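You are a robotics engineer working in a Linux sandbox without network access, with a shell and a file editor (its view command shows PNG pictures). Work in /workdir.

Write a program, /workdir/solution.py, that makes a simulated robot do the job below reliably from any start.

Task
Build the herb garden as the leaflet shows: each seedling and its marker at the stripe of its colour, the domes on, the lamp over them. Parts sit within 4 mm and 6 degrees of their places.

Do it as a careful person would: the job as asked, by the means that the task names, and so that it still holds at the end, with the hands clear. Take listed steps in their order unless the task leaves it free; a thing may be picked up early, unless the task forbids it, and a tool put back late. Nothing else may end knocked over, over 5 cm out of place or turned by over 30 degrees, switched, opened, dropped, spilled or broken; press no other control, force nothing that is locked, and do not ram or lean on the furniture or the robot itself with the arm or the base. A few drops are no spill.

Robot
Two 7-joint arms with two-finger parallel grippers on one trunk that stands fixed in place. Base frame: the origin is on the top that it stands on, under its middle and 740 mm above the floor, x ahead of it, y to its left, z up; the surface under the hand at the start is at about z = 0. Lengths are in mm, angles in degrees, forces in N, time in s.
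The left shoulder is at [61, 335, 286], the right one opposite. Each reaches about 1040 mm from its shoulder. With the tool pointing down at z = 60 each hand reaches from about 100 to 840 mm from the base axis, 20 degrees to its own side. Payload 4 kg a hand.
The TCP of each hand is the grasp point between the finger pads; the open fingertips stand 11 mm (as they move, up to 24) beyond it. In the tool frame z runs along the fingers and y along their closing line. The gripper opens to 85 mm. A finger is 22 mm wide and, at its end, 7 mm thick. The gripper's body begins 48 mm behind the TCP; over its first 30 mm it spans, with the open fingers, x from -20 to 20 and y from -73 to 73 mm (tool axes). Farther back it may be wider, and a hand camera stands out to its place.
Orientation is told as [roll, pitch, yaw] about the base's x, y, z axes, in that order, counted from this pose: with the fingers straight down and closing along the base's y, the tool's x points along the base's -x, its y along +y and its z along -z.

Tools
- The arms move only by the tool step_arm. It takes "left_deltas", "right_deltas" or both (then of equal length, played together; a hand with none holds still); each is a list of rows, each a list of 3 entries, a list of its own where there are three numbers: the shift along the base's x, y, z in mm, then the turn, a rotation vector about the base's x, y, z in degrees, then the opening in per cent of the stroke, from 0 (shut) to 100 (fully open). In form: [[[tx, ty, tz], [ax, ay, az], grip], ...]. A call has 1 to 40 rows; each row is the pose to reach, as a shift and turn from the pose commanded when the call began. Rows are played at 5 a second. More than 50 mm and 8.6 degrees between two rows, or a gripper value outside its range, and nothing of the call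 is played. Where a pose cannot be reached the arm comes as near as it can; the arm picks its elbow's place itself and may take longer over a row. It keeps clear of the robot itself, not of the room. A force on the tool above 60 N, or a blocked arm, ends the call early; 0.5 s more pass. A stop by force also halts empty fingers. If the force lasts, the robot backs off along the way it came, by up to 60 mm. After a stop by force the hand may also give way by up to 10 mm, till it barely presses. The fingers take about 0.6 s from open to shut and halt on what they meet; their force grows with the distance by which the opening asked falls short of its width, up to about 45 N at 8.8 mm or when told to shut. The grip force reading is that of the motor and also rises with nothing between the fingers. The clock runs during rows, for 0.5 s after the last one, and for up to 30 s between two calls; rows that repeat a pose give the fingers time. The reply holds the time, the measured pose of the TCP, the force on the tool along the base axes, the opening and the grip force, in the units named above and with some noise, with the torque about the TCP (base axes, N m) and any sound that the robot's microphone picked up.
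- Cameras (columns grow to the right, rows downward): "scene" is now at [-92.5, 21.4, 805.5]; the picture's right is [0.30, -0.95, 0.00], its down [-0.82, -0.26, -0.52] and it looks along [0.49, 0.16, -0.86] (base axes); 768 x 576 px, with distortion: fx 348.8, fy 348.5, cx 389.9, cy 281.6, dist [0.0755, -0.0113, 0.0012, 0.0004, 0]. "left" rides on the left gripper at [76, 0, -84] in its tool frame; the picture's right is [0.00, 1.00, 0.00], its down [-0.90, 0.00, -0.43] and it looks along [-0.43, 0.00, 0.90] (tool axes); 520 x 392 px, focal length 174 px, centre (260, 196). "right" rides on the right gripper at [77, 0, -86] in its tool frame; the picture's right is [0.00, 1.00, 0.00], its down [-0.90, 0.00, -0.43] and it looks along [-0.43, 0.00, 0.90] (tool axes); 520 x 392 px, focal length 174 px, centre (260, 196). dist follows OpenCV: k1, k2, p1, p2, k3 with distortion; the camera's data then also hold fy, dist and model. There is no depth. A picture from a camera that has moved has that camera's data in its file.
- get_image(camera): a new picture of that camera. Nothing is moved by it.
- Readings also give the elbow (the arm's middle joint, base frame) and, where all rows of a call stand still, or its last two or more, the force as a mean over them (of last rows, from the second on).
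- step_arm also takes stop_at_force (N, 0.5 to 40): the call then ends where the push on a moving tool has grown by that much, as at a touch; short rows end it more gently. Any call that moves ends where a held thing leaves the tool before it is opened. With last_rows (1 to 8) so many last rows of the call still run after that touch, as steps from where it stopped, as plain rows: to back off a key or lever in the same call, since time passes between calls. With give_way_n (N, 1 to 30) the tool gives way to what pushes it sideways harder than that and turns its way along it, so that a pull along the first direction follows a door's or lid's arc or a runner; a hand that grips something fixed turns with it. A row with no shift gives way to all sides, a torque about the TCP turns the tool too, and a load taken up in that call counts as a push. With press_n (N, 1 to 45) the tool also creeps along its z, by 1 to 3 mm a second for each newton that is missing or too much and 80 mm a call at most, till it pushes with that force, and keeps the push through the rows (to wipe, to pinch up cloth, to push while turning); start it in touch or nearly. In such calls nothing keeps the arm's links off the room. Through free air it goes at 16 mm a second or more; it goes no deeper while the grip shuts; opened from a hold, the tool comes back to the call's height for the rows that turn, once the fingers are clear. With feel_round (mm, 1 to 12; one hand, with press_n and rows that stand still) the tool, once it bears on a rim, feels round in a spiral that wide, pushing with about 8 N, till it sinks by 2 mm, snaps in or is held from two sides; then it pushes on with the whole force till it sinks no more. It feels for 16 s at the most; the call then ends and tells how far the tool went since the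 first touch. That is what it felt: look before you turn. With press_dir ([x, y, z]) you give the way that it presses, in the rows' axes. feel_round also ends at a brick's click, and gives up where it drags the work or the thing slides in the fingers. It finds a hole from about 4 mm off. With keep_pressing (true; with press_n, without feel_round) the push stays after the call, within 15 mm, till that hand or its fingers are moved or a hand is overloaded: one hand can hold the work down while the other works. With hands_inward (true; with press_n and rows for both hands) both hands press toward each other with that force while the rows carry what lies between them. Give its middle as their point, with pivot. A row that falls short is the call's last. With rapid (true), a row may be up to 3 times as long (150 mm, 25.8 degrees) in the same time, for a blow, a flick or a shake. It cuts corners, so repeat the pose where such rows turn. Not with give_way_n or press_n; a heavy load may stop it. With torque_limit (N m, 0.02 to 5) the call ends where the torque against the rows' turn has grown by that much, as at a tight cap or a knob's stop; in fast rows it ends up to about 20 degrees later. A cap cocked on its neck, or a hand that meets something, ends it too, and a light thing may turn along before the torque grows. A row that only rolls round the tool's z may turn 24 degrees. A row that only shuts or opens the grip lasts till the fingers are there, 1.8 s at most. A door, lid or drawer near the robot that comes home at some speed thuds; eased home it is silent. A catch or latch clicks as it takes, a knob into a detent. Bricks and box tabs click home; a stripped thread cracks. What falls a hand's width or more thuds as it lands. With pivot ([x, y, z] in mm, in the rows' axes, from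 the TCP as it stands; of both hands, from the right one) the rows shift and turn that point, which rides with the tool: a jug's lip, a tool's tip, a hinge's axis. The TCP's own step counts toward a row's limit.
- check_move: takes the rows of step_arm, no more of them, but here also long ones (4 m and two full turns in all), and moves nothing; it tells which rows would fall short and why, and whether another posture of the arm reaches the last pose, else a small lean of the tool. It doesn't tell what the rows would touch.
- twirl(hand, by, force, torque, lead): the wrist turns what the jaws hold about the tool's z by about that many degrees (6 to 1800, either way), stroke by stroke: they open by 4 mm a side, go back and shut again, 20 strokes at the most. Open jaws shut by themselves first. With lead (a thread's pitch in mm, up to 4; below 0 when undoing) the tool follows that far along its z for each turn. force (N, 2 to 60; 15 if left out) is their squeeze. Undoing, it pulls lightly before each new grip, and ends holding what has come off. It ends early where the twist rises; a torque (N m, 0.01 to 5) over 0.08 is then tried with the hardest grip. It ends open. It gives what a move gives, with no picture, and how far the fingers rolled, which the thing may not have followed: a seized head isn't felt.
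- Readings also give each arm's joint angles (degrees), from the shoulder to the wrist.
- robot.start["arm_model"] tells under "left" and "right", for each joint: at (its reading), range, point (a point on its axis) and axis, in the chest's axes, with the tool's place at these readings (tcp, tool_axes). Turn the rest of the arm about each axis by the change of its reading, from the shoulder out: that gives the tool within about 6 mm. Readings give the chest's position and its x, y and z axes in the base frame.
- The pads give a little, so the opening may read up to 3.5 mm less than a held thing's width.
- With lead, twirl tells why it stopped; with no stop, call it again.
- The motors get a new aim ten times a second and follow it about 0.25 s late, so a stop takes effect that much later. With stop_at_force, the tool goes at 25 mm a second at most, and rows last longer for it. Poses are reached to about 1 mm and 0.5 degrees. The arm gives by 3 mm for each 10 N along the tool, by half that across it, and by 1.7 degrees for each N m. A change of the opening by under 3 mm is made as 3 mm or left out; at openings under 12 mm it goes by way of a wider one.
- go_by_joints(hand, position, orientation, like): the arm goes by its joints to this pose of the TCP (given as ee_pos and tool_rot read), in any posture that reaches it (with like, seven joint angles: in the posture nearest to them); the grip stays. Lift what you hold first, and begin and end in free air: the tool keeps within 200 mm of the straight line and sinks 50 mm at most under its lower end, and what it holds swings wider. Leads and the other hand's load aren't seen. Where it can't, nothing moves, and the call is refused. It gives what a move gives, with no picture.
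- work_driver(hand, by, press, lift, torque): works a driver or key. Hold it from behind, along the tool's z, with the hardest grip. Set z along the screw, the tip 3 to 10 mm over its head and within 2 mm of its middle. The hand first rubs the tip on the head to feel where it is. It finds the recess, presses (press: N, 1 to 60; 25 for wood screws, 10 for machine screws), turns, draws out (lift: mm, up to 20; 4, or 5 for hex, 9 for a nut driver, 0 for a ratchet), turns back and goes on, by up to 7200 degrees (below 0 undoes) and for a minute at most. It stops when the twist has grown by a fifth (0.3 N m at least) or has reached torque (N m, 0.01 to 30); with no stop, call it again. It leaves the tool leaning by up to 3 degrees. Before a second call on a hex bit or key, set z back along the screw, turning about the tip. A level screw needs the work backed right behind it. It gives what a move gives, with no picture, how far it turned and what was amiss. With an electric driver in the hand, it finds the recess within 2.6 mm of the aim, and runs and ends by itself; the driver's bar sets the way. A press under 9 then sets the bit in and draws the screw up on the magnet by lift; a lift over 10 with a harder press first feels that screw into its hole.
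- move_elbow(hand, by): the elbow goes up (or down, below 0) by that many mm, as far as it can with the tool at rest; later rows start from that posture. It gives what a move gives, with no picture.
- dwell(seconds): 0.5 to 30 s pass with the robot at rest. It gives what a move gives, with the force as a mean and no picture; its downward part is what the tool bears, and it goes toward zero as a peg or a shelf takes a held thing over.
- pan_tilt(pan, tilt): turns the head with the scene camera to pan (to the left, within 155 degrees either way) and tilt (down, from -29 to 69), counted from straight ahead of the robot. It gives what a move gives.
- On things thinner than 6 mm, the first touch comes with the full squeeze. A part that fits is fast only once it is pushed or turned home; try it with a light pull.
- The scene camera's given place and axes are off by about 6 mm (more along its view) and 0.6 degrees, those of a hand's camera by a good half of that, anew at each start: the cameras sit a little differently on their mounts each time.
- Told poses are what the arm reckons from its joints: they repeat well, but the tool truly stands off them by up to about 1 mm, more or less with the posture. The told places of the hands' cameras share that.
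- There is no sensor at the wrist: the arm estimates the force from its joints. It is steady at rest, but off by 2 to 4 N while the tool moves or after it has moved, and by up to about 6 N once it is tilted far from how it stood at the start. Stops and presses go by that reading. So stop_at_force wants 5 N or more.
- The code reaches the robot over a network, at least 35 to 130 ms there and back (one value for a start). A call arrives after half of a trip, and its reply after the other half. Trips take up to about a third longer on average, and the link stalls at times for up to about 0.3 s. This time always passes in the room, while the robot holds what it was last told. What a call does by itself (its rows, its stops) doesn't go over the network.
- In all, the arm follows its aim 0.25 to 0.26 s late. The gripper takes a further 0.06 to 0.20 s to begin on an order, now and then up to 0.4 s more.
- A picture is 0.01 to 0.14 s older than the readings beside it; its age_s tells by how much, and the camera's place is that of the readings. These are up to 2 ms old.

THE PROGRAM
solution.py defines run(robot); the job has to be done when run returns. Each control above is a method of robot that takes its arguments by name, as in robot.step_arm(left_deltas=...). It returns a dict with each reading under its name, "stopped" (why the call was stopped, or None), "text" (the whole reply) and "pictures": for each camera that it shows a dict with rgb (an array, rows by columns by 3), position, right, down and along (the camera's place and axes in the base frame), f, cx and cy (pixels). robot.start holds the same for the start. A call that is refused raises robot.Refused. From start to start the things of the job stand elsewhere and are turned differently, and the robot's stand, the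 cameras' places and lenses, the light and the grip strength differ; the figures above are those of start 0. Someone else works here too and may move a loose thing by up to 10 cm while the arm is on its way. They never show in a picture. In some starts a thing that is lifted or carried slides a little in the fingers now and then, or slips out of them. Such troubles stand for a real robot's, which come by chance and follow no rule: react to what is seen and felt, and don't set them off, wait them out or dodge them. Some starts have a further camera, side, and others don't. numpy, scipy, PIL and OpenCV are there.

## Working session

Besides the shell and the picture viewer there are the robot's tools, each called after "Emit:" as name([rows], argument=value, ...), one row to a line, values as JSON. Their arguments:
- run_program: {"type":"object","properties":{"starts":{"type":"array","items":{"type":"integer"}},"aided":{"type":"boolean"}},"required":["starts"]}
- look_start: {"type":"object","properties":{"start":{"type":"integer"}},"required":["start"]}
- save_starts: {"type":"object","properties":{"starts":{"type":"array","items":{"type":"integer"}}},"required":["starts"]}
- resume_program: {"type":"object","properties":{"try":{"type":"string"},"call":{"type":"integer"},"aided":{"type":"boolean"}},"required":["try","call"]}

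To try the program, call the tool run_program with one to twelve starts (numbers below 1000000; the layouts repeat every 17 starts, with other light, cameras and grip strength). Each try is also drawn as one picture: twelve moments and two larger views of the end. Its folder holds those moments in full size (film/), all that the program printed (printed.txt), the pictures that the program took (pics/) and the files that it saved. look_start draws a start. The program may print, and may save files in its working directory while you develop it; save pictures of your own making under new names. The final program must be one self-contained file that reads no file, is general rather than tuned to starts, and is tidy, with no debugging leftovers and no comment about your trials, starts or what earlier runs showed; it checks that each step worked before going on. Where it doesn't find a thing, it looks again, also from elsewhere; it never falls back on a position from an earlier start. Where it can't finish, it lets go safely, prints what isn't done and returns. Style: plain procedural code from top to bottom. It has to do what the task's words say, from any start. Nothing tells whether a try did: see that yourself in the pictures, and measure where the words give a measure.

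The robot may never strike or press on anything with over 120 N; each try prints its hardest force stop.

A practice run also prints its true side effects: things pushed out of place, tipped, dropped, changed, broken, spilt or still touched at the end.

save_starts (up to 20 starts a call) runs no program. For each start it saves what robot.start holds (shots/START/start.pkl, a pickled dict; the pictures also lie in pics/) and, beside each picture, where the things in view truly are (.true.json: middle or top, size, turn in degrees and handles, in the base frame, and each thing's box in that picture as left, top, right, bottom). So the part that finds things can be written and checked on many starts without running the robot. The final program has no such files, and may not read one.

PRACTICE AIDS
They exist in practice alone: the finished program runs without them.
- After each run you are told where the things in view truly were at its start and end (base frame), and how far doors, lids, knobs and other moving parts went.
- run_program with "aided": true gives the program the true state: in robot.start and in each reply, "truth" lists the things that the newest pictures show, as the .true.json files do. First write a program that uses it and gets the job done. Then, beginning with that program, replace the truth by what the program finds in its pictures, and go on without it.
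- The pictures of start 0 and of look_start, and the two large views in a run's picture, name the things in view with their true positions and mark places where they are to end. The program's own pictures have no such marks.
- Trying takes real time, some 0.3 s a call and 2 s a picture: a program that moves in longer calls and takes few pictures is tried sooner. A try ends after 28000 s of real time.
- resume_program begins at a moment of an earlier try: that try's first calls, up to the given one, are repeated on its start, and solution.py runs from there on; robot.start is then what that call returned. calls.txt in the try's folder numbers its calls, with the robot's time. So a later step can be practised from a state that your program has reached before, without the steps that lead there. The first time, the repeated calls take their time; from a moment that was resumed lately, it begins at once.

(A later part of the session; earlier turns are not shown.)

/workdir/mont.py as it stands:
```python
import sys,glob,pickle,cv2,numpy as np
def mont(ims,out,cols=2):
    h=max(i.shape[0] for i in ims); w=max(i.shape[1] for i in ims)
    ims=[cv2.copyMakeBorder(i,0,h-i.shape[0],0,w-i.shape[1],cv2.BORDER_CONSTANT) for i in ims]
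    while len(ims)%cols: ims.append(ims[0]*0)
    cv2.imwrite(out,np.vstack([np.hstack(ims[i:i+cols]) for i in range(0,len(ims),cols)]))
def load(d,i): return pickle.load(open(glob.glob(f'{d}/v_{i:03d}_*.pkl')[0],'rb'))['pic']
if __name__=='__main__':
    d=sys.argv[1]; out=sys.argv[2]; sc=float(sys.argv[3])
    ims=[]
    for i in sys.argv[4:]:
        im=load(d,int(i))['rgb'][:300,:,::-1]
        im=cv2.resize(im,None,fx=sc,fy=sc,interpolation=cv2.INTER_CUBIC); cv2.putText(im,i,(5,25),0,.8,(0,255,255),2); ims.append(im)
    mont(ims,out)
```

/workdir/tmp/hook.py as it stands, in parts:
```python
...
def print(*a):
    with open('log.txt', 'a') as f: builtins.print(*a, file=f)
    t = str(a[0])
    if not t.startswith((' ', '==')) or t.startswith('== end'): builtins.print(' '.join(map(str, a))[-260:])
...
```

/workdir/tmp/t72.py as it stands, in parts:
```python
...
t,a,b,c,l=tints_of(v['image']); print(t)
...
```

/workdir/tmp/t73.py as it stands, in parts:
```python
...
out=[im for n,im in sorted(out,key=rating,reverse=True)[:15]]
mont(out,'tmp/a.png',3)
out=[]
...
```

Emit:
run_program(starts=[270,271,272,273,274,275,276,278,279,280,281,282])

```text
start 270: the program ran to its end; ended at 699 s after 423 calls; force stops 0; side effects: none; picture: runs/038_start270/film.png
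truly, at the start (base frame, mm): herb garden tank middle [308.0, 84.0, 31.0], turned -93.0 degrees; water level float middle [556.0, 310.0, 37.0], turned -122.0 degrees; planting deck middle [204.0, 404.0, 11.0], turned 82.0 degrees; wick pot middle [165.0, -383.0, 26.0], turned 33.0 degrees; basil seedling middle [243.0, -223.0, 40.0], turned 17.0 degrees; basil marker middle [402.0, 332.0, 33.0], turned -105.0 degrees; seedling dome middle [513.0, -76.0, 30.0], turned -69.0 degrees; wick pot middle [96.0, -16.0, 26.0], turned 171.0 degrees; thyme seedling middle [337.0, -270.0, 40.0], turned 137.0 degrees; thyme marker middle [428.0, 433.0, 33.0], turned -105.0 degrees; seedling dome middle [353.0, -154.0, 30.0], turned 38.0 degrees; wick pot middle [351.0, -371.0, 26.0], turned 161.0 degrees; chives seedling middle [433.0, -54.0, 40.0], turned -85.0 degrees; chives marker middle [415.0, 382.0, 33.0], turned -105.0 degrees; seedling dome middle [481.0, -276.0, 30.0], turned -14.0 degrees; lamp post middle [440.0, 481.0, 101.0], turned -105.0 degrees
truly, at the end (base frame, mm): herb garden tank middle [308.0, 84.0, 31.0], turned -93.0 degrees; water level float middle [327.0, -34.0, 45.0], turned -168.0 degrees; planting deck middle [297.0, 86.0, 63.0], turned -93.0 degrees; wick pot middle [309.0, 86.0, 46.0], turned 20.0 degrees; basil seedling middle [312.0, 165.0, 64.0], turned 52.0 degrees; basil marker middle [258.0, 168.0, 61.0], turned -92.0 degrees; seedling dome middle [313.0, 164.0, 91.0], turned -65.0 degrees; wick pot middle [305.0, 5.0, 46.0], turned 136.0 degrees; thyme seedling middle [309.0, 85.0, 64.0], turned 180.0 degrees; thyme marker middle [255.0, 87.0, 61.0], turned -92.0 degrees; seedling dome middle [308.0, 86.0, 91.0], turned 73.0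 degrees; wick pot middle [312.0, 165.0, 46.0], turned -141.0 degrees; chives seedling middle [305.0, 5.0, 64.0], turned -69.0 degrees; chives marker middle [251.0, 7.0, 61.0], turned -92.0 degrees; seedling dome middle [305.0, 5.0, 91.0], turned 30.0 degrees; lamp post middle [369.0, 82.0, 115.0], turned 177.0 degrees
The herb garden is built.

start 271: the program ran to its end; ended at 721 s after 434 calls; force stops 0; side effects: none; picture: runs/038_start271/film.png
truly, at the start (base frame, mm): herb garden tank middle [290.0, -194.0, 31.0], turned -80.0 degrees; water level float middle [531.0, 8.0, 37.0], turned 80.0 degrees; planting deck middle [211.0, 118.0, 11.0], turned -45.0 degrees; wick pot middle [248.0, -436.0, 26.0], turned 5.0 degrees; basil seedling middle [341.0, -515.0, 40.0], turned -31.0 degrees; basil marker middle [452.0, 72.0, 33.0], turned -89.0 degrees; seedling dome middle [535.0, -374.0, 30.0], turned -99.0 degrees; wick pot middle [598.0, -509.0, 26.0], turned -147.0 degrees; thyme seedling middle [497.0, -612.0, 40.0], turned -77.0 degrees; thyme marker middle [450.0, 176.0, 33.0], turned -89.0 degrees; seedling dome middle [482.0, -539.0, 30.0], turned -92.0 degrees; wick pot middle [200.0, -572.0, 26.0], turned -31.0 degrees; chives seedling middle [446.0, -383.0, 40.0], turned 107.0 degrees; chives marker middle [451.0, 124.0, 33.0], turned -89.0 degrees; seedling dome middle [574.0, -682.0, 30.0], turned 97.0 degrees; lamp post middle [449.0, 226.0, 101.0], turned -89.0 degrees
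truly, at the end (base frame, mm): herb garden tank middle [290.0, -193.0, 31.0], turned -80.0 degrees; water level float middle [334.0, -305.0, 45.0], turned 45.0 degrees; planting deck middle [278.0, -195.0, 63.0], turned -80.0 degrees; wick pot middle [289.0, -194.0, 46.0], turned 62.0 degrees; basil seedling middle [275.0, -116.0, 64.0], turned 52.0 degrees; basil marker middle [222.0, -124.0, 61.0], turned 100.0 degrees; seedling dome middle [275.0, -115.0, 91.0], turned -43.0 degrees; wick pot middle [275.0, -114.0, 46.0], turned -84.0 degrees; thyme seedling middle [289.0, -193.0, 64.0], turned 18.0 degrees; thyme marker middle [236.0, -203.0, 61.0], turned 100.0 degrees; seedling dome middle [290.0, -194.0, 91.0], turned -40.0 degrees; wick pot middle [304.0, -272.0, 46.0], turned 24.0 degrees; chives seedling middle [304.0, -272.0, 64.0], turned 123.0 degrees; chives marker middle [251.0, -281.0, 61.0], turned -80.0 degrees; seedling dome middle [304.0, -272.0, 91.0], turned -146.0 degrees; lamp post middle [349.0, -182.0, 115.0], turned -170.0 degrees
thyme seedling: it has slipped out of the fingers
The herb garden is built.

start 272: the program ran to its end; ended at 724 s after 430 calls; force stops 0; side effects: none; picture: runs/038_start272/film.png
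truly, at the start (base frame, mm): herb garden tank middle [329.0, 195.0, 31.0], turned -85.0 degrees; water level float middle [375.0, 372.0, 37.0], turned 75.0 degrees; planting deck middle [162.0, 507.0, 11.0], turned 168.0 degrees; wick pot middle [335.0, -16.0, 26.0], turned -165.0 degrees; basil seedling middle [281.0, -123.0, 40.0], turned -97.0 degrees; basil marker middle [475.0, 458.0, 33.0], turned -99.0 degrees; seedling dome middle [500.0, 11.0, 30.0], turned 72.0 degrees; wick pot middle [154.0, -2.0, 26.0], turned -74.0 degrees; thyme seedling middle [372.0, -147.0, 40.0], turned -106.0 degrees; thyme marker middle [490.0, 561.0, 33.0], turned -99.0 degrees; seedling dome middle [464.0, -124.0, 30.0], turned 57.0 degrees; wick pot middle [310.0, -288.0, 26.0], turned 147.0 degrees; chives seedling middle [405.0, -19.0, 40.0], turned 175.0 degrees; chives marker middle [482.0, 510.0, 33.0], turned -99.0 degrees; seedling dome middle [575.0, -164.0, 30.0], turned 86.0 degrees; lamp post middle [498.0, 611.0, 101.0], turned -99.0 degrees
truly, at the end (base frame, mm): herb garden tank middle [329.0, 196.0, 31.0], turned -85.0 degrees; water level float middle [364.0, 81.0, 45.0], turned 35.0 degrees; planting deck middle [318.0, 196.0, 63.0], turned -85.0 degrees; wick pot middle [337.0, 117.0, 46.0], turned -142.0 degrees; basil seedling middle [322.0, 276.0, 64.0], turned -37.0 degrees; basil marker middle [269.0, 271.0, 61.0], turned -85.0 degrees; seedling dome middle [330.0, 196.0, 91.0], turned 78.0 degrees; wick pot middle [330.0, 197.0, 46.0], turned -13.0 degrees; thyme seedling middle [330.0, 196.0, 64.0], turned -70.0 degrees; thyme marker middle [276.0, 191.0, 61.0], turned -85.0 degrees; seedling dome middle [323.0, 276.0, 91.0], turned 95.0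 degrees; wick pot middle [322.0, 277.0, 46.0], turned 111.0 degrees; chives seedling middle [337.0, 117.0, 64.0], turned 177.0 degrees; chives marker middle [283.0, 113.0, 61.0], turned -85.0 degrees; seedling dome middle [336.0, 118.0, 91.0], turned 129.0 degrees; lamp post middle [389.0, 201.0, 115.0], turned -175.0 degrees
deck: it is not between the fingers
The herb garden is built.

start 273: the program ran to its end; ended at 699 s after 414 calls; force stops 0; side effects: none; picture: runs/038_start273/film.png
truly, at the start (base frame, mm): herb garden tank middle [264.0, -56.0, 31.0], turned -104.0 degrees; water level float middle [487.0, 355.0, 37.0], turned 94.0 degrees; planting deck middle [200.0, 274.0, 11.0], turned -96.0 degrees; wick pot middle [215.0, -367.0, 26.0], turned -67.0 degrees; basil seedling middle [285.0, -283.0, 40.0], turned -118.0 degrees; basil marker middle [353.0, 212.0, 33.0], turned -117.0 degrees; seedling dome middle [456.0, -214.0, 30.0], turned -97.0 degrees; wick pot middle [586.0, -346.0, 26.0], turned 109.0 degrees; thyme seedling middle [328.0, -396.0, 40.0], turned -28.0 degrees; thyme marker middle [401.0, 305.0, 33.0], turned -117.0 degrees; seedling dome middle [438.0, -328.0, 30.0], turned -83.0 degrees; wick pot middle [554.0, -464.0, 26.0], turned 124.0 degrees; chives seedling middle [353.0, -274.0, 40.0], turned -18.0 degrees; chives marker middle [377.0, 259.0, 33.0], turned -117.0 degrees; seedling dome middle [312.0, -522.0, 30.0], turned -121.0 degrees; lamp post middle [423.0, 349.0, 101.0], turned -117.0 degrees
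truly, at the end (base frame, mm): herb garden tank middle [264.0, -56.0, 31.0], turned -105.0 degrees; water level float middle [257.0, -176.0, 45.0], turned -65.0 degrees; planting deck middle [252.0, -52.0, 63.0], turned -105.0 degrees; wick pot middle [264.0, -56.0, 46.0], turned -55.0 degrees; basil seedling middle [283.0, 22.0, 64.0], turned -116.0 degrees; basil marker middle [231.0, 35.0, 61.0], turned -105.0 degrees; seedling dome middle [263.0, -55.0, 91.0], turned -59.0 degrees; wick pot middle [243.0, -133.0, 46.0], turned 157.0 degrees; thyme seedling middle [263.0, -56.0, 64.0], turned 42.0 degrees; thyme marker middle [211.0, -42.0, 61.0], turned -105.0 degrees; seedling dome middle [283.0, 22.0, 91.0], turned -20.0 degrees; wick pot middle [283.0, 22.0, 46.0], turned -158.0 degrees; chives seedling middle [243.0, -133.0, 64.0], turned 10.0 degrees; chives marker middle [191.0, -119.0, 61.0], turned -105.0 degrees; seedling dome middle [243.0, -133.0, 91.0], turned -30.0 degrees; grow lamp head middle [288.0, -62.0, 200.0], turned -105.0 degrees
The herb garden is built.

start 274: the program ran to its end; ended at 865 s after 486 calls; force stops 0; side effects: none; picture: runs/038_start274/film.png
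truly, at the start (base frame, mm): herb garden tank middle [190.0, 157.0, 31.0], turned 169.0 degrees; water level float middle [313.0, 22.0, 37.0], turned -166.0 degrees; planting deck middle [144.0, 460.0, 11.0], turned 6.0 degrees; wick pot middle [202.0, -428.0, 26.0], turned -103.0 degrees; basil seedling middle [353.0, -194.0, 40.0], turned -103.0 degrees; basil marker middle [494.0, 345.0, 33.0], turned -118.0 degrees; seedling dome middle [365.0, -100.0, 30.0], turned -72.0 degrees; wick pot middle [216.0, -86.0, 26.0], turned 147.0 degrees; thyme seedling middle [194.0, -211.0, 40.0], turned -118.0 degrees; thyme marker middle [543.0, 436.0, 33.0], turned -118.0 degrees; seedling dome middle [551.0, -216.0, 30.0], turned -108.0 degrees; wick pot middle [516.0, -415.0, 26.0], turned 127.0 degrees; chives seedling middle [119.0, -2.0, 40.0], turned 159.0 degrees; chives marker middle [518.0, 390.0, 33.0], turned -118.0 degrees; seedling dome middle [425.0, -313.0, 30.0], turned 169.0 degrees; lamp post middle [567.0, 480.0, 101.0], turned -118.0 degrees
truly, at the end (base frame, mm): herb garden tank middle [191.0, 157.0, 31.0], turned 169.0 degrees; planting deck middle [195.0, 170.0, 63.0], turned 169.0 degrees; wick pot middle [114.0, 174.0, 46.0], turned -129.0 degrees; basil seedling middle [270.0, 143.0, 64.0], turned -56.0 degrees; basil marker middle [282.0, 195.0, 61.0], turned -11.0 degrees; seedling dome middle [271.0, 142.0, 91.0], turned -62.0 degrees; wick pot middle [271.0, 143.0, 46.0], turned 179.0 degrees; thyme seedling middle [193.0, 158.0, 64.0], turned 174.0 degrees; thyme marker middle [204.0, 211.0, 61.0], turned -11.0 degrees; seedling dome middle [192.0, 159.0, 91.0], turned -50.0 degrees; wick pot middle [192.0, 158.0, 46.0], turned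 -146.0 degrees; chives seedling middle [114.0, 174.0, 64.0], turned 162.0 degrees; chives marker middle [125.0, 227.0, 61.0], turned -11.0 degrees; seedling dome middle [113.0, 174.0, 91.0], turned -107.0 degrees; lamp post middle [179.0, 98.0, 115.0], turned 169.0 degrees; grow lamp head middle [186.0, 133.0, 200.0], turned 169.0 degrees
deck: the tank is not where it was
deck: it is no longer where it was
The herb garden is built.

start 275: the program ran to its end; ended at 691 s after 423 calls; force stops 0; side effects: none; picture: runs/038_start275/film.png
truly, at the start (base frame, mm): herb garden tank middle [300.0, -220.0, 31.0], turned 67.0 degrees; water level float middle [480.0, -36.0, 37.0], turned -169.0 degrees; planting deck middle [240.0, 153.0, 11.0], turned -34.0 degrees; wick pot middle [212.0, -455.0, 26.0], turned 44.0 degrees; basil seedling middle [305.0, -490.0, 40.0], turned -180.0 degrees; basil marker middle [446.0, 44.0, 33.0], turned -104.0 degrees; seedling dome middle [480.0, -408.0, 30.0], turned 62.0 degrees; wick pot middle [251.0, -576.0, 26.0], turned -155.0 degrees; thyme seedling middle [390.0, -583.0, 40.0], turned 53.0 degrees; thyme marker middle [471.0, 145.0, 33.0], turned -104.0 degrees; seedling dome middle [535.0, -552.0, 30.0], turned 32.0 degrees; wick pot middle [275.0, -707.0, 26.0], turned 101.0 degrees; chives seedling middle [316.0, -429.0, 40.0], turned -16.0 degrees; chives marker middle [459.0, 95.0, 33.0], turned -104.0 degrees; seedling dome middle [519.0, -715.0, 30.0], turned -163.0 degrees; lamp post middle [484.0, 194.0, 101.0], turned -104.0 degrees
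truly, at the end (base frame, mm): herb garden tank middle [300.0, -220.0, 31.0], turned 67.0 degrees; water level float middle [324.0, -102.0, 45.0], turned -170.0 degrees; planting deck middle [311.0, -226.0, 63.0], turned 67.0 degrees; wick pot middle [268.0, -294.0, 46.0], turned 94.0 degrees; basil seedling middle [268.0, -294.0, 64.0], turned -122.0 degrees; basil marker middle [317.0, -316.0, 61.0], turned 67.0 degrees; seedling dome middle [268.0, -294.0, 91.0], turned 142.0 degrees; wick pot middle [299.0, -221.0, 46.0], turned -84.0 degrees; thyme seedling middle [300.0, -220.0, 64.0], turned 117.0 degrees; thyme marker middle [350.0, -241.0, 61.0], turned 67.0 degrees; seedling dome middle [300.0, -221.0, 91.0], turned 90.0 degrees; wick pot middle [331.0, -147.0, 46.0], turned -151.0 degrees; chives seedling middle [330.0, -147.0, 64.0], turned 36.0 degrees; chives marker middle [380.0, -168.0, 61.0], turned -113.0 degrees; seedling dome middle [332.0, -147.0, 91.0], turned -86.0 degrees; lamp post middle [244.0, -197.0, 115.0], turned 157.0 degrees
chives marker: it has slipped out of the fingers
The herb garden is built.

start 276: the program ran to its end; ended at 761 s after 448 calls; force stops 0; side effects: none; picture: runs/038_start276/film.png
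truly, at the start (base frame, mm): herb garden tank middle [327.0, -23.0, 31.0], turned -90.0 degrees; water level float middle [159.0, 59.0, 37.0], turned -168.0 degrees; planting deck middle [301.0, 350.0, 11.0], turned 109.0 degrees; wick pot middle [184.0, -118.0, 26.0], turned -97.0 degrees; basil seedling middle [371.0, -363.0, 40.0], turned 142.0 degrees; basil marker middle [511.0, 150.0, 33.0], turned -88.0 degrees; seedling dome middle [490.0, -263.0, 30.0], turned -100.0 degrees; wick pot middle [270.0, -287.0, 26.0], turned -116.0 degrees; thyme seedling middle [287.0, -550.0, 40.0], turned 92.0 degrees; thyme marker middle [507.0, 254.0, 33.0], turned -88.0 degrees; seedling dome middle [651.0, -350.0, 30.0], turned 3.0 degrees; wick pot middle [306.0, -461.0, 26.0], turned 48.0 degrees; chives seedling middle [389.0, -211.0, 40.0], turned 180.0 degrees; chives marker middle [509.0, 202.0, 33.0], turned -88.0 degrees; seedling dome middle [594.0, -457.0, 30.0], turned -10.0 degrees; lamp post middle [505.0, 304.0, 101.0], turned -88.0 degrees
truly, at the end (base frame, mm): herb garden tank middle [327.0, -23.0, 31.0], turned -90.0 degrees; water level float middle [351.0, -142.0, 45.0], turned 150.0 degrees; planting deck middle [314.0, -24.0, 63.0], turned -90.0 degrees; wick pot middle [326.0, -105.0, 46.0], turned -135.0 degrees; basil seedling middle [327.0, 56.0, 64.0], turned -155.0 degrees; basil marker middle [271.0, 55.0, 61.0], turned -90.0 degrees; seedling dome middle [326.0, 57.0, 91.0], turned -45.0 degrees; wick pot middle [326.0, 56.0, 46.0], turned -84.0 degrees; thyme seedling middle [326.0, -24.0, 64.0], turned -175.0 degrees; thyme marker middle [272.0, -25.0, 61.0], turned -90.0 degrees; seedling dome middle [326.0, -103.0, 91.0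], turned 42.0 degrees; wick pot middle [327.0, -24.0, 46.0], turned 124.0 degrees; chives seedling middle [327.0, -105.0, 64.0], turned -161.0 degrees; chives marker middle [272.0, -104.0, 61.0], turned -90.0 degrees; seedling dome middle [326.0, -24.0, 91.0], turned 48.0 degrees; grow lamp head middle [352.0, -23.0, 200.0], turned -90.0 degrees
deck: it has slipped out of the fingers
pot 3: it is no longer where it was
lamp: it has slipped out of the fingers
The herb garden is built.

start 278: the program ran to its end; ended at 674 s after 417 calls; force stops 0; side effects: none; picture: runs/038_start278/film.png
truly, at the start (base frame, mm): herb garden tank middle [345.0, -223.0, 31.0], turned -89.0 degrees; water level float middle [403.0, -14.0, 37.0], turned 151.0 degrees; planting deck middle [195.0, 86.0, 11.0], turned -105.0 degrees; wick pot middle [174.0, -367.0, 26.0], turned 75.0 degrees; basil seedling middle [206.0, -533.0, 40.0], turned 116.0 degrees; basil marker middle [503.0, 22.0, 33.0], turned -79.0 degrees; seedling dome middle [504.0, -333.0, 30.0], turned -100.0 degrees; wick pot middle [458.0, -541.0, 26.0], turned 153.0 degrees; thyme seedling middle [432.0, -652.0, 40.0], turned -64.0 degrees; thyme marker middle [482.0, 124.0, 33.0], turned -79.0 degrees; seedling dome middle [362.0, -524.0, 30.0], turned -71.0 degrees; wick pot middle [357.0, -653.0, 26.0], turned 9.0 degrees; chives seedling middle [344.0, -422.0, 40.0], turned -169.0 degrees; chives marker middle [492.0, 73.0, 33.0], turned -79.0 degrees; seedling dome middle [528.0, -682.0, 30.0], turned -153.0 degrees; lamp post middle [472.0, 173.0, 101.0], turned -79.0 degrees
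truly, at the end (base frame, mm): herb garden tank middle [345.0, -222.0, 31.0], turned -89.0 degrees; water level float middle [369.0, -340.0, 45.0], turned 99.0 degrees; planting deck middle [332.0, -222.0, 63.0], turned -89.0 degrees; wick pot middle [345.0, -221.0, 46.0], turned 107.0 degrees; basil seedling middle [343.0, -141.0, 64.0], turned -154.0 degrees; basil marker middle [289.0, -142.0, 61.0], turned 91.0 degrees; seedling dome middle [344.0, -141.0, 91.0], turned -71.0 degrees; wick pot middle [343.0, -141.0, 46.0], turned -145.0 degrees; thyme seedling middle [344.0, -221.0, 64.0], turned -4.0 degrees; thyme marker middle [290.0, -221.0, 61.0], turned 91.0 degrees; seedling dome middle [346.0, -300.0, 91.0], turned -29.0 degrees; wick pot middle [346.0, -302.0, 46.0], turned 64.0 degrees; chives seedling middle [345.0, -301.0, 64.0], turned -150.0 degrees; chives marker middle [291.0, -302.0, 61.0], turned 91.0 degrees; seedling dome middle [344.0, -221.0, 91.0], turned -91.0 degrees; lamp post middle [405.0, -221.0, 115.0], turned -89.0 degrees
The herb garden is built.

start 279: the program ran to its end; ended at 740 s after 450 calls; force stops 0; side effects: none; picture: runs/038_start279/film.png
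truly, at the start (base frame, mm): herb garden tank middle [251.0, 202.0, 31.0], turned 64.0 degrees; water level float middle [653.0, 473.0, 37.0], turned 0.0 degrees; planting deck middle [206.0, 550.0, 11.0], turned 60.0 degrees; wick pot middle [144.0, -8.0, 26.0], turned 79.0 degrees; basil seedling middle [349.0, -119.0, 40.0], turned 116.0 degrees; basil marker middle [469.0, 462.0, 33.0], turned -94.0 degrees; seedling dome middle [483.0, -25.0, 30.0], turned -70.0 degrees; wick pot middle [116.0, -182.0, 26.0], turned -54.0 degrees; thyme seedling middle [312.0, -239.0, 40.0], turned 41.0 degrees; thyme marker middle [477.0, 565.0, 33.0], turned -94.0 degrees; seedling dome middle [442.0, -117.0, 30.0], turned -109.0 degrees; wick pot middle [213.0, -115.0, 26.0], turned 75.0 degrees; chives seedling middle [358.0, -30.0, 40.0], turned -106.0 degrees; chives marker middle [473.0, 513.0, 33.0], turned -94.0 degrees; seedling dome middle [548.0, -183.0, 30.0], turned 33.0 degrees; lamp post middle [481.0, 615.0, 101.0], turned -94.0 degrees
truly, at the end (base frame, mm): herb garden tank middle [251.0, 201.0, 31.0], turned 64.0 degrees; water level float middle [281.0, 317.0, 45.0], turned -136.0 degrees; planting deck middle [261.0, 194.0, 63.0], turned 64.0 degrees; wick pot middle [215.0, 128.0, 46.0], turned 78.0 degrees; basil seedling middle [216.0, 128.0, 64.0], turned 154.0 degrees; basil marker middle [264.0, 105.0, 61.0], turned -116.0 degrees; seedling dome middle [215.0, 128.0, 91.0], turned -29.0 degrees; wick pot middle [287.0, 272.0, 46.0], turned -118.0 degrees; thyme seedling middle [250.0, 200.0, 64.0], turned 25.0 degrees; thyme marker middle [299.0, 175.0, 61.0], turned -116.0 degrees; seedling dome middle [251.0, 200.0, 91.0], turned -75.0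 degrees; wick pot middle [250.0, 200.0, 46.0], turned 2.0 degrees; chives seedling middle [285.0, 272.0, 64.0], turned -85.0 degrees; chives marker middle [335.0, 248.0, 61.0], turned -116.0 degrees; seedling dome middle [285.0, 273.0, 91.0], turned 92.0 degrees; lamp post middle [197.0, 227.0, 115.0], turned -26.0 degrees
pot 3: it is not between the fingers
The herb garden is built.

start 280: the program ran to its end; ended at 708 s after 413 calls; force stops 0; side effects: none; picture: runs/038_start280/film.png
truly, at the start (base frame, mm): herb garden tank middle [332.0, 80.0, 31.0], turned -90.0 degrees; water level float middle [334.0, 277.0, 37.0], turned 105.0 degrees; planting deck middle [251.0, 466.0, 11.0], turned -111.0 degrees; wick pot middle [208.0, -352.0, 26.0], turned -67.0 degrees; basil seedling middle [396.0, -285.0, 40.0], turned 37.0 degrees; basil marker middle [408.0, 292.0, 33.0], turned -87.0 degrees; seedling dome middle [397.0, -182.0, 30.0], turned 31.0 degrees; wick pot middle [187.0, -69.0, 26.0], turned 114.0 degrees; thyme seedling middle [440.0, -401.0, 40.0], turned -168.0 degrees; thyme marker middle [402.0, 396.0, 33.0], turned -87.0 degrees; seedling dome middle [499.0, -129.0, 30.0], turned 147.0 degrees; wick pot middle [311.0, -301.0, 26.0], turned -76.0 degrees; chives seedling middle [281.0, -102.0, 40.0], turned -118.0 degrees; chives marker middle [405.0, 344.0, 33.0], turned -87.0 degrees; seedling dome middle [552.0, -261.0, 30.0], turned -95.0 degrees; lamp post middle [399.0, 446.0, 101.0], turned -87.0 degrees
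truly, at the end (base frame, mm): herb garden tank middle [332.0, 80.0, 31.0], turned -90.0 degrees; planting deck middle [319.0, 81.0, 63.0], turned -90.0 degrees; wick pot middle [332.0, 81.0, 46.0], turned -67.0 degrees; basil seedling middle [331.0, 161.0, 64.0], turned 95.0 degrees; basil marker middle [277.0, 162.0, 61.0], turned -90.0 degrees; seedling dome middle [332.0, 161.0, 91.0], turned 62.0 degrees; wick pot middle [331.0, 1.0, 46.0], turned 138.0 degrees; thyme seedling middle [332.0, 82.0, 64.0], turned -106.0 degrees; thyme marker middle [277.0, 81.0, 61.0], turned -90.0 degrees; seedling dome middle [331.0, 83.0, 91.0], turned 175.0 degrees; wick pot middle [331.0, 162.0, 46.0], turned -120.0 degrees; chives seedling middle [332.0, 1.0, 64.0], turned -116.0 degrees; chives marker middle [277.0, 1.0, 61.0], turned -90.0 degrees; seedling dome middle [331.0, 2.0, 91.0], turned -59.0 degrees; grow lamp head middle [357.0, 81.0, 200.0], turned -90.0 degrees; label block middle [403.0, 366.0, 15.0], turned -87.0 degrees
The herb garden is built.

start 281: the program ran to its end; ended at 782 s after 474 calls; force stops 0; side effects: none; picture: runs/038_start281/film.png
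truly, at the start (base frame, mm): herb garden tank middle [311.0, -183.0, 31.0], turned -95.0 degrees; water level float middle [558.0, 4.0, 37.0], turned -108.0 degrees; planting deck middle [232.0, 143.0, 11.0], turned 47.0 degrees; wick pot middle [201.0, -395.0, 26.0], turned 159.0 degrees; basil seedling middle [323.0, -514.0, 40.0], turned 120.0 degrees; basil marker middle [453.0, 44.0, 33.0], turned -89.0 degrees; seedling dome middle [522.0, -368.0, 30.0], turned 110.0 degrees; wick pot middle [576.0, -578.0, 26.0], turned -180.0 degrees; thyme seedling middle [347.0, -586.0, 40.0], turned -99.0 degrees; thyme marker middle [452.0, 148.0, 33.0], turned -89.0 degrees; seedling dome middle [443.0, -527.0, 30.0], turned -32.0 degrees; wick pot middle [170.0, -496.0, 26.0], turned 118.0 degrees; chives seedling middle [348.0, -382.0, 40.0], turned -111.0 degrees; chives marker middle [452.0, 96.0, 33.0], turned -89.0 degrees; seedling dome middle [484.0, -647.0, 30.0], turned 85.0 degrees; lamp post middle [451.0, 198.0, 101.0], turned -89.0 degrees
truly, at the end (base frame, mm): herb garden tank middle [311.0, -182.0, 31.0], turned -95.0 degrees; water level float middle [323.0, -303.0, 45.0], turned -138.0 degrees; planting deck middle [298.0, -181.0, 63.0], turned -95.0 degrees; wick pot middle [311.0, -182.0, 46.0], turned -141.0 degrees; basil seedling middle [318.0, -103.0, 64.0], turned -158.0 degrees; basil marker middle [264.0, -97.0, 61.0], turned -95.0 degrees; seedling dome middle [318.0, -102.0, 91.0], turned 159.0 degrees; wick pot middle [318.0, -102.0, 46.0], turned -112.0 degrees; thyme seedling middle [311.0, -182.0, 64.0], turned -32.0 degrees; thyme marker middle [256.0, -177.0, 61.0], turned 84.0 degrees; seedling dome middle [303.0, -261.0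, 91.0], turned 9.0 degrees; wick pot middle [303.0, -262.0, 46.0], turned 99.0 degrees; chives seedling middle [304.0, -261.0, 64.0], turned -87.0 degrees; chives marker middle [249.0, -256.0, 61.0], turned 85.0 degrees; seedling dome middle [311.0, -181.0, 91.0], turned 149.0 degrees; lamp post middle [371.0, -188.0, 115.0], turned -95.0 degrees
pot 3: it has slipped out of the fingers
basil marker: it has slipped out of the fingers
lamp: it has slipped out of the fingers
The herb garden is built.

start 282: the program ran to its end; ended at 720 s after 444 calls; force stops 0; side effects: none; picture: runs/038_start282/film.png
truly, at the start (base frame, mm): herb garden tank middle [331.0, 173.0, 31.0], turned -94.0 degrees; water level float middle [127.0, 454.0, 37.0], turned -7.0 degrees; planting deck middle [322.0, 487.0, 11.0], turned -98.0 degrees; wick pot middle [141.0, 21.0, 26.0], turned -160.0 degrees; basil seedling middle [388.0, -85.0, 40.0], turned 8.0 degrees; basil marker middle [527.0, 449.0, 33.0], turned -68.0 degrees; seedling dome middle [515.0, -28.0, 30.0], turned -89.0 degrees; wick pot middle [133.0, -127.0, 26.0], turned 176.0 degrees; thyme seedling middle [281.0, -119.0, 40.0], turned 97.0 degrees; thyme marker middle [488.0, 545.0, 33.0], turned -68.0 degrees; seedling dome middle [490.0, -125.0, 30.0], turned -15.0 degrees; wick pot middle [229.0, -219.0, 26.0], turned 108.0 degrees; chives seedling middle [283.0, -31.0, 40.0], turned -77.0 degrees; chives marker middle [507.0, 497.0, 33.0], turned -68.0 degrees; seedling dome middle [353.0, -202.0, 30.0], turned 134.0 degrees; lamp post middle [469.0, 592.0, 101.0], turned -68.0 degrees
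truly, at the end (base frame, mm): herb garden tank middle [331.0, 173.0, 31.0], turned -94.0 degrees; water level float middle [346.0, 54.0, 45.0], turned -31.0 degrees; planting deck middle [319.0, 175.0, 63.0], turned -94.0 degrees; wick pot middle [331.0, 174.0, 46.0], turned -110.0 degrees; basil seedling middle [337.0, 253.0, 64.0], turned 47.0 degrees; basil marker middle [283.0, 259.0, 61.0], turned -94.0 degrees; seedling dome middle [331.0, 173.0, 91.0], turned -79.0 degrees; wick pot middle [325.0, 93.0, 46.0], turned -133.0 degrees; thyme seedling middle [331.0, 173.0, 64.0], turned 132.0 degrees; thyme marker middle [278.0, 177.0, 61.0], turned -94.0 degrees; seedling dome middle [338.0, 253.0, 91.0], turned 11.0 degrees; wick pot middle [338.0, 253.0, 46.0], turned 170.0 degrees; chives seedling middle [325.0, 94.0, 64.0], turned -58.0 degrees; chives marker middle [272.0, 98.0, 61.0], turned -94.0 degrees; seedling dome middle [325.0, 95.0, 91.0], turned 164.0 degrees; lamp post middle [391.0, 168.0, 115.0], turned -94.0 degrees
The herb garden is built.
```

```bash
cd /workdir; ls runs/038_start270 runs/038_start270/film | head -40; python3 -c "
from PIL import Image
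import glob
for f in sorted(glob.glob('runs/038_start270/film/*'))[-3:]+['runs/038_start270/film.png']: print(f, Image.open(f).size)"
```

```text
runs/038_start270:
calls.txt
film
film.png
pics
printed.txt
solution.py

runs/038_start270/film:
00_0s.png
01_24s.png
02_78s.png
03_116s.png
04_148s.png
05_186s.png
06_244s.png
07_306s.png
08_381s.png
09_473s.png
10_586s.png
11_699s.png
runs/038_start270/film/09_473s.png (640, 400)
runs/038_start270/film/10_586s.png (640, 400)
runs/038_start270/film/11_699s.png (640, 400)
runs/038_start270/film.png (1280, 1000)
```

View /workdir/runs/038_start281/film.png

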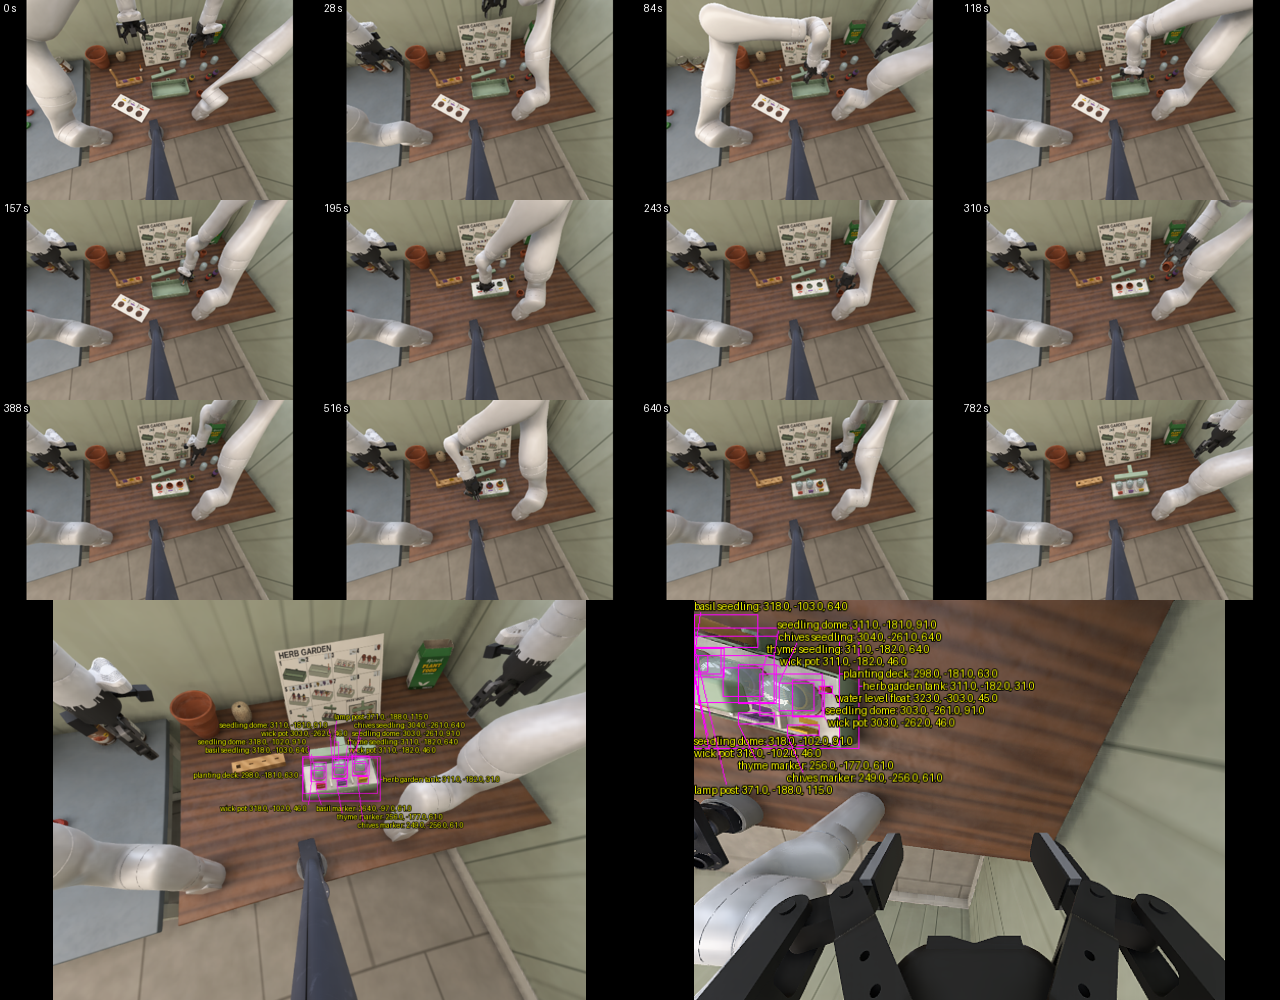

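```bash
cd /workdir && python3 - <<'EOF'
import glob,cv2,numpy as np,sys
sys.path.insert(0,'tmp')
from mont import mont
ims=[];ims2=[]
for r in sorted(glob.glob('runs/038_start*')):
    ps=sorted(glob.glob(r+'/pics/*.png'),key=lambda p:int(p.split('/')[-1].split('_')[0]))
    im=cv2.imread(ps[-1]); h,w=im.shape[:2]
    im=cv2.resize(im[h//2-100:h//2+80,w//2-120:w//2+120],None,fx=1.75,fy=1.75,interpolation=cv2.INTER_CUBIC)
    cv2.putText(im,r[-3:],(5,20),0,.7,(0,255,255),2); ims.append(im)
mont(ims,'tmp/a.png',4)
EOF
```

```text
(no output)
```

View /workdir/tmp/a.png

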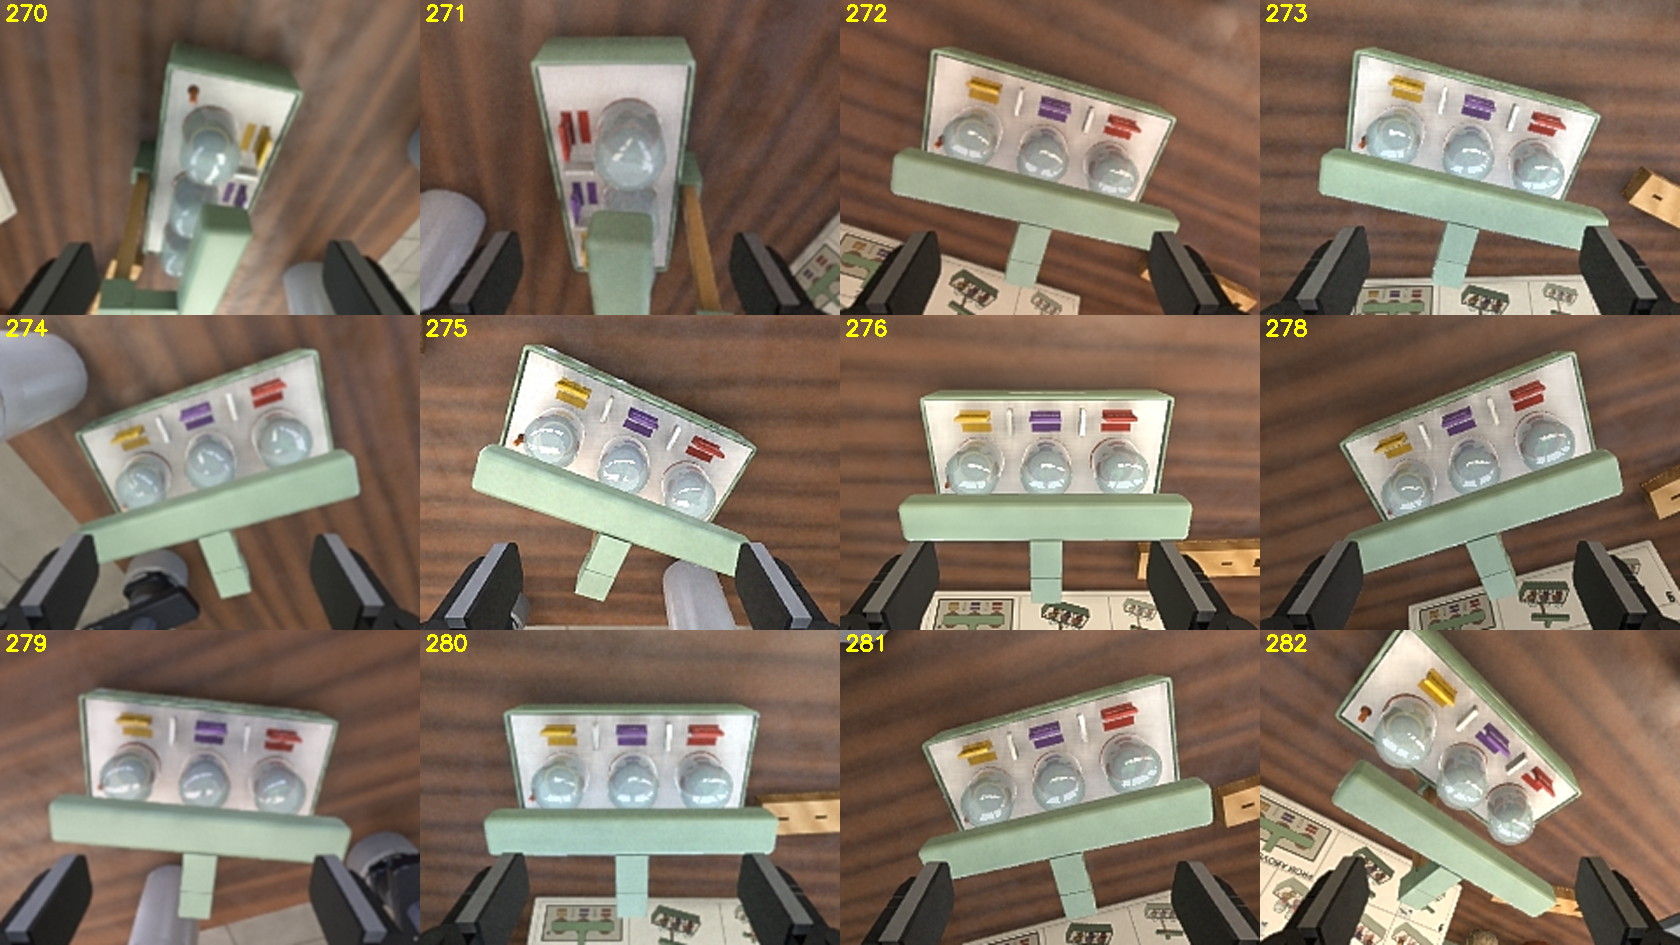

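```bash
cd /workdir && cmp solution.py final_v10.py && cmp solution.py runs/038_start270/solution.py && echo same; tail -32 runs/038_start270/calls.txt | cut -c1-200 | head -14; ls runs/038_start270/pics | tail -4; grep -n -i "start [0-9]\|trial\|debug\|earlier run\|truth\|open(\|pickle\|TODO" solution.py; sed -n 1,40p solution.py
```

```text
same
392 651.2 s get_image
393 652.2 s step_arm
394 653.5 s step_arm
395 655.3 s step_arm
396 657.1 s step_arm
397 658.6 s step_arm
398 658.7 s get_image
399 660.6 s step_arm
400 660.6 s get_image
401 662.6 s step_arm
402 663.3 s step_arm
403 664.3 s step_arm
404 664.3 s get_image
405 666.3 s step_arm
461_left.json
461_left.png
464_left.json
464_left.png
"""Build the herb garden in the order of its leaflet.

The hands' cameras survey the table and calibrate themselves on what they see.
Each part is then looked at, picked up, measured in the fingers, set into its
place under a force guard and checked in a further picture.
Lengths are in mm, angles in degrees, forces in N; poses are 4 x 4 matrices.
"""
import functools
import itertools
import time

import cv2
import numpy as np
from scipy import ndimage
from scipy.spatial import ConvexHull
from scipy.spatial.transform import Rotation

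HANDS = ("left", "right")
state = {}      # the robot, its last reply, the grips, the camera mounts, the map of the table
parts = {}      # name -> {"model", "pose", "on": the part or hand that carries it}


# ---------------------------------------------------------------- poses

def pose(x=0., y=0., z=0., yaw=0., pitch=0., roll=0.):
    T = np.eye(4)
    T[:3, :3] = Rotation.from_euler("xyz", [roll, pitch, yaw], degrees=True).as_matrix()
    T[:3, 3] = x, y, z
    return T


def twist(step):
    """The pose of a shift and a rotation vector."""
    T = np.eye(4)
    T[:3, :3] = Rotation.from_rotvec(step[3:], degrees=True).as_matrix()
    T[:3, 3] = step[:3]
    return T


def difference(A, B):
```

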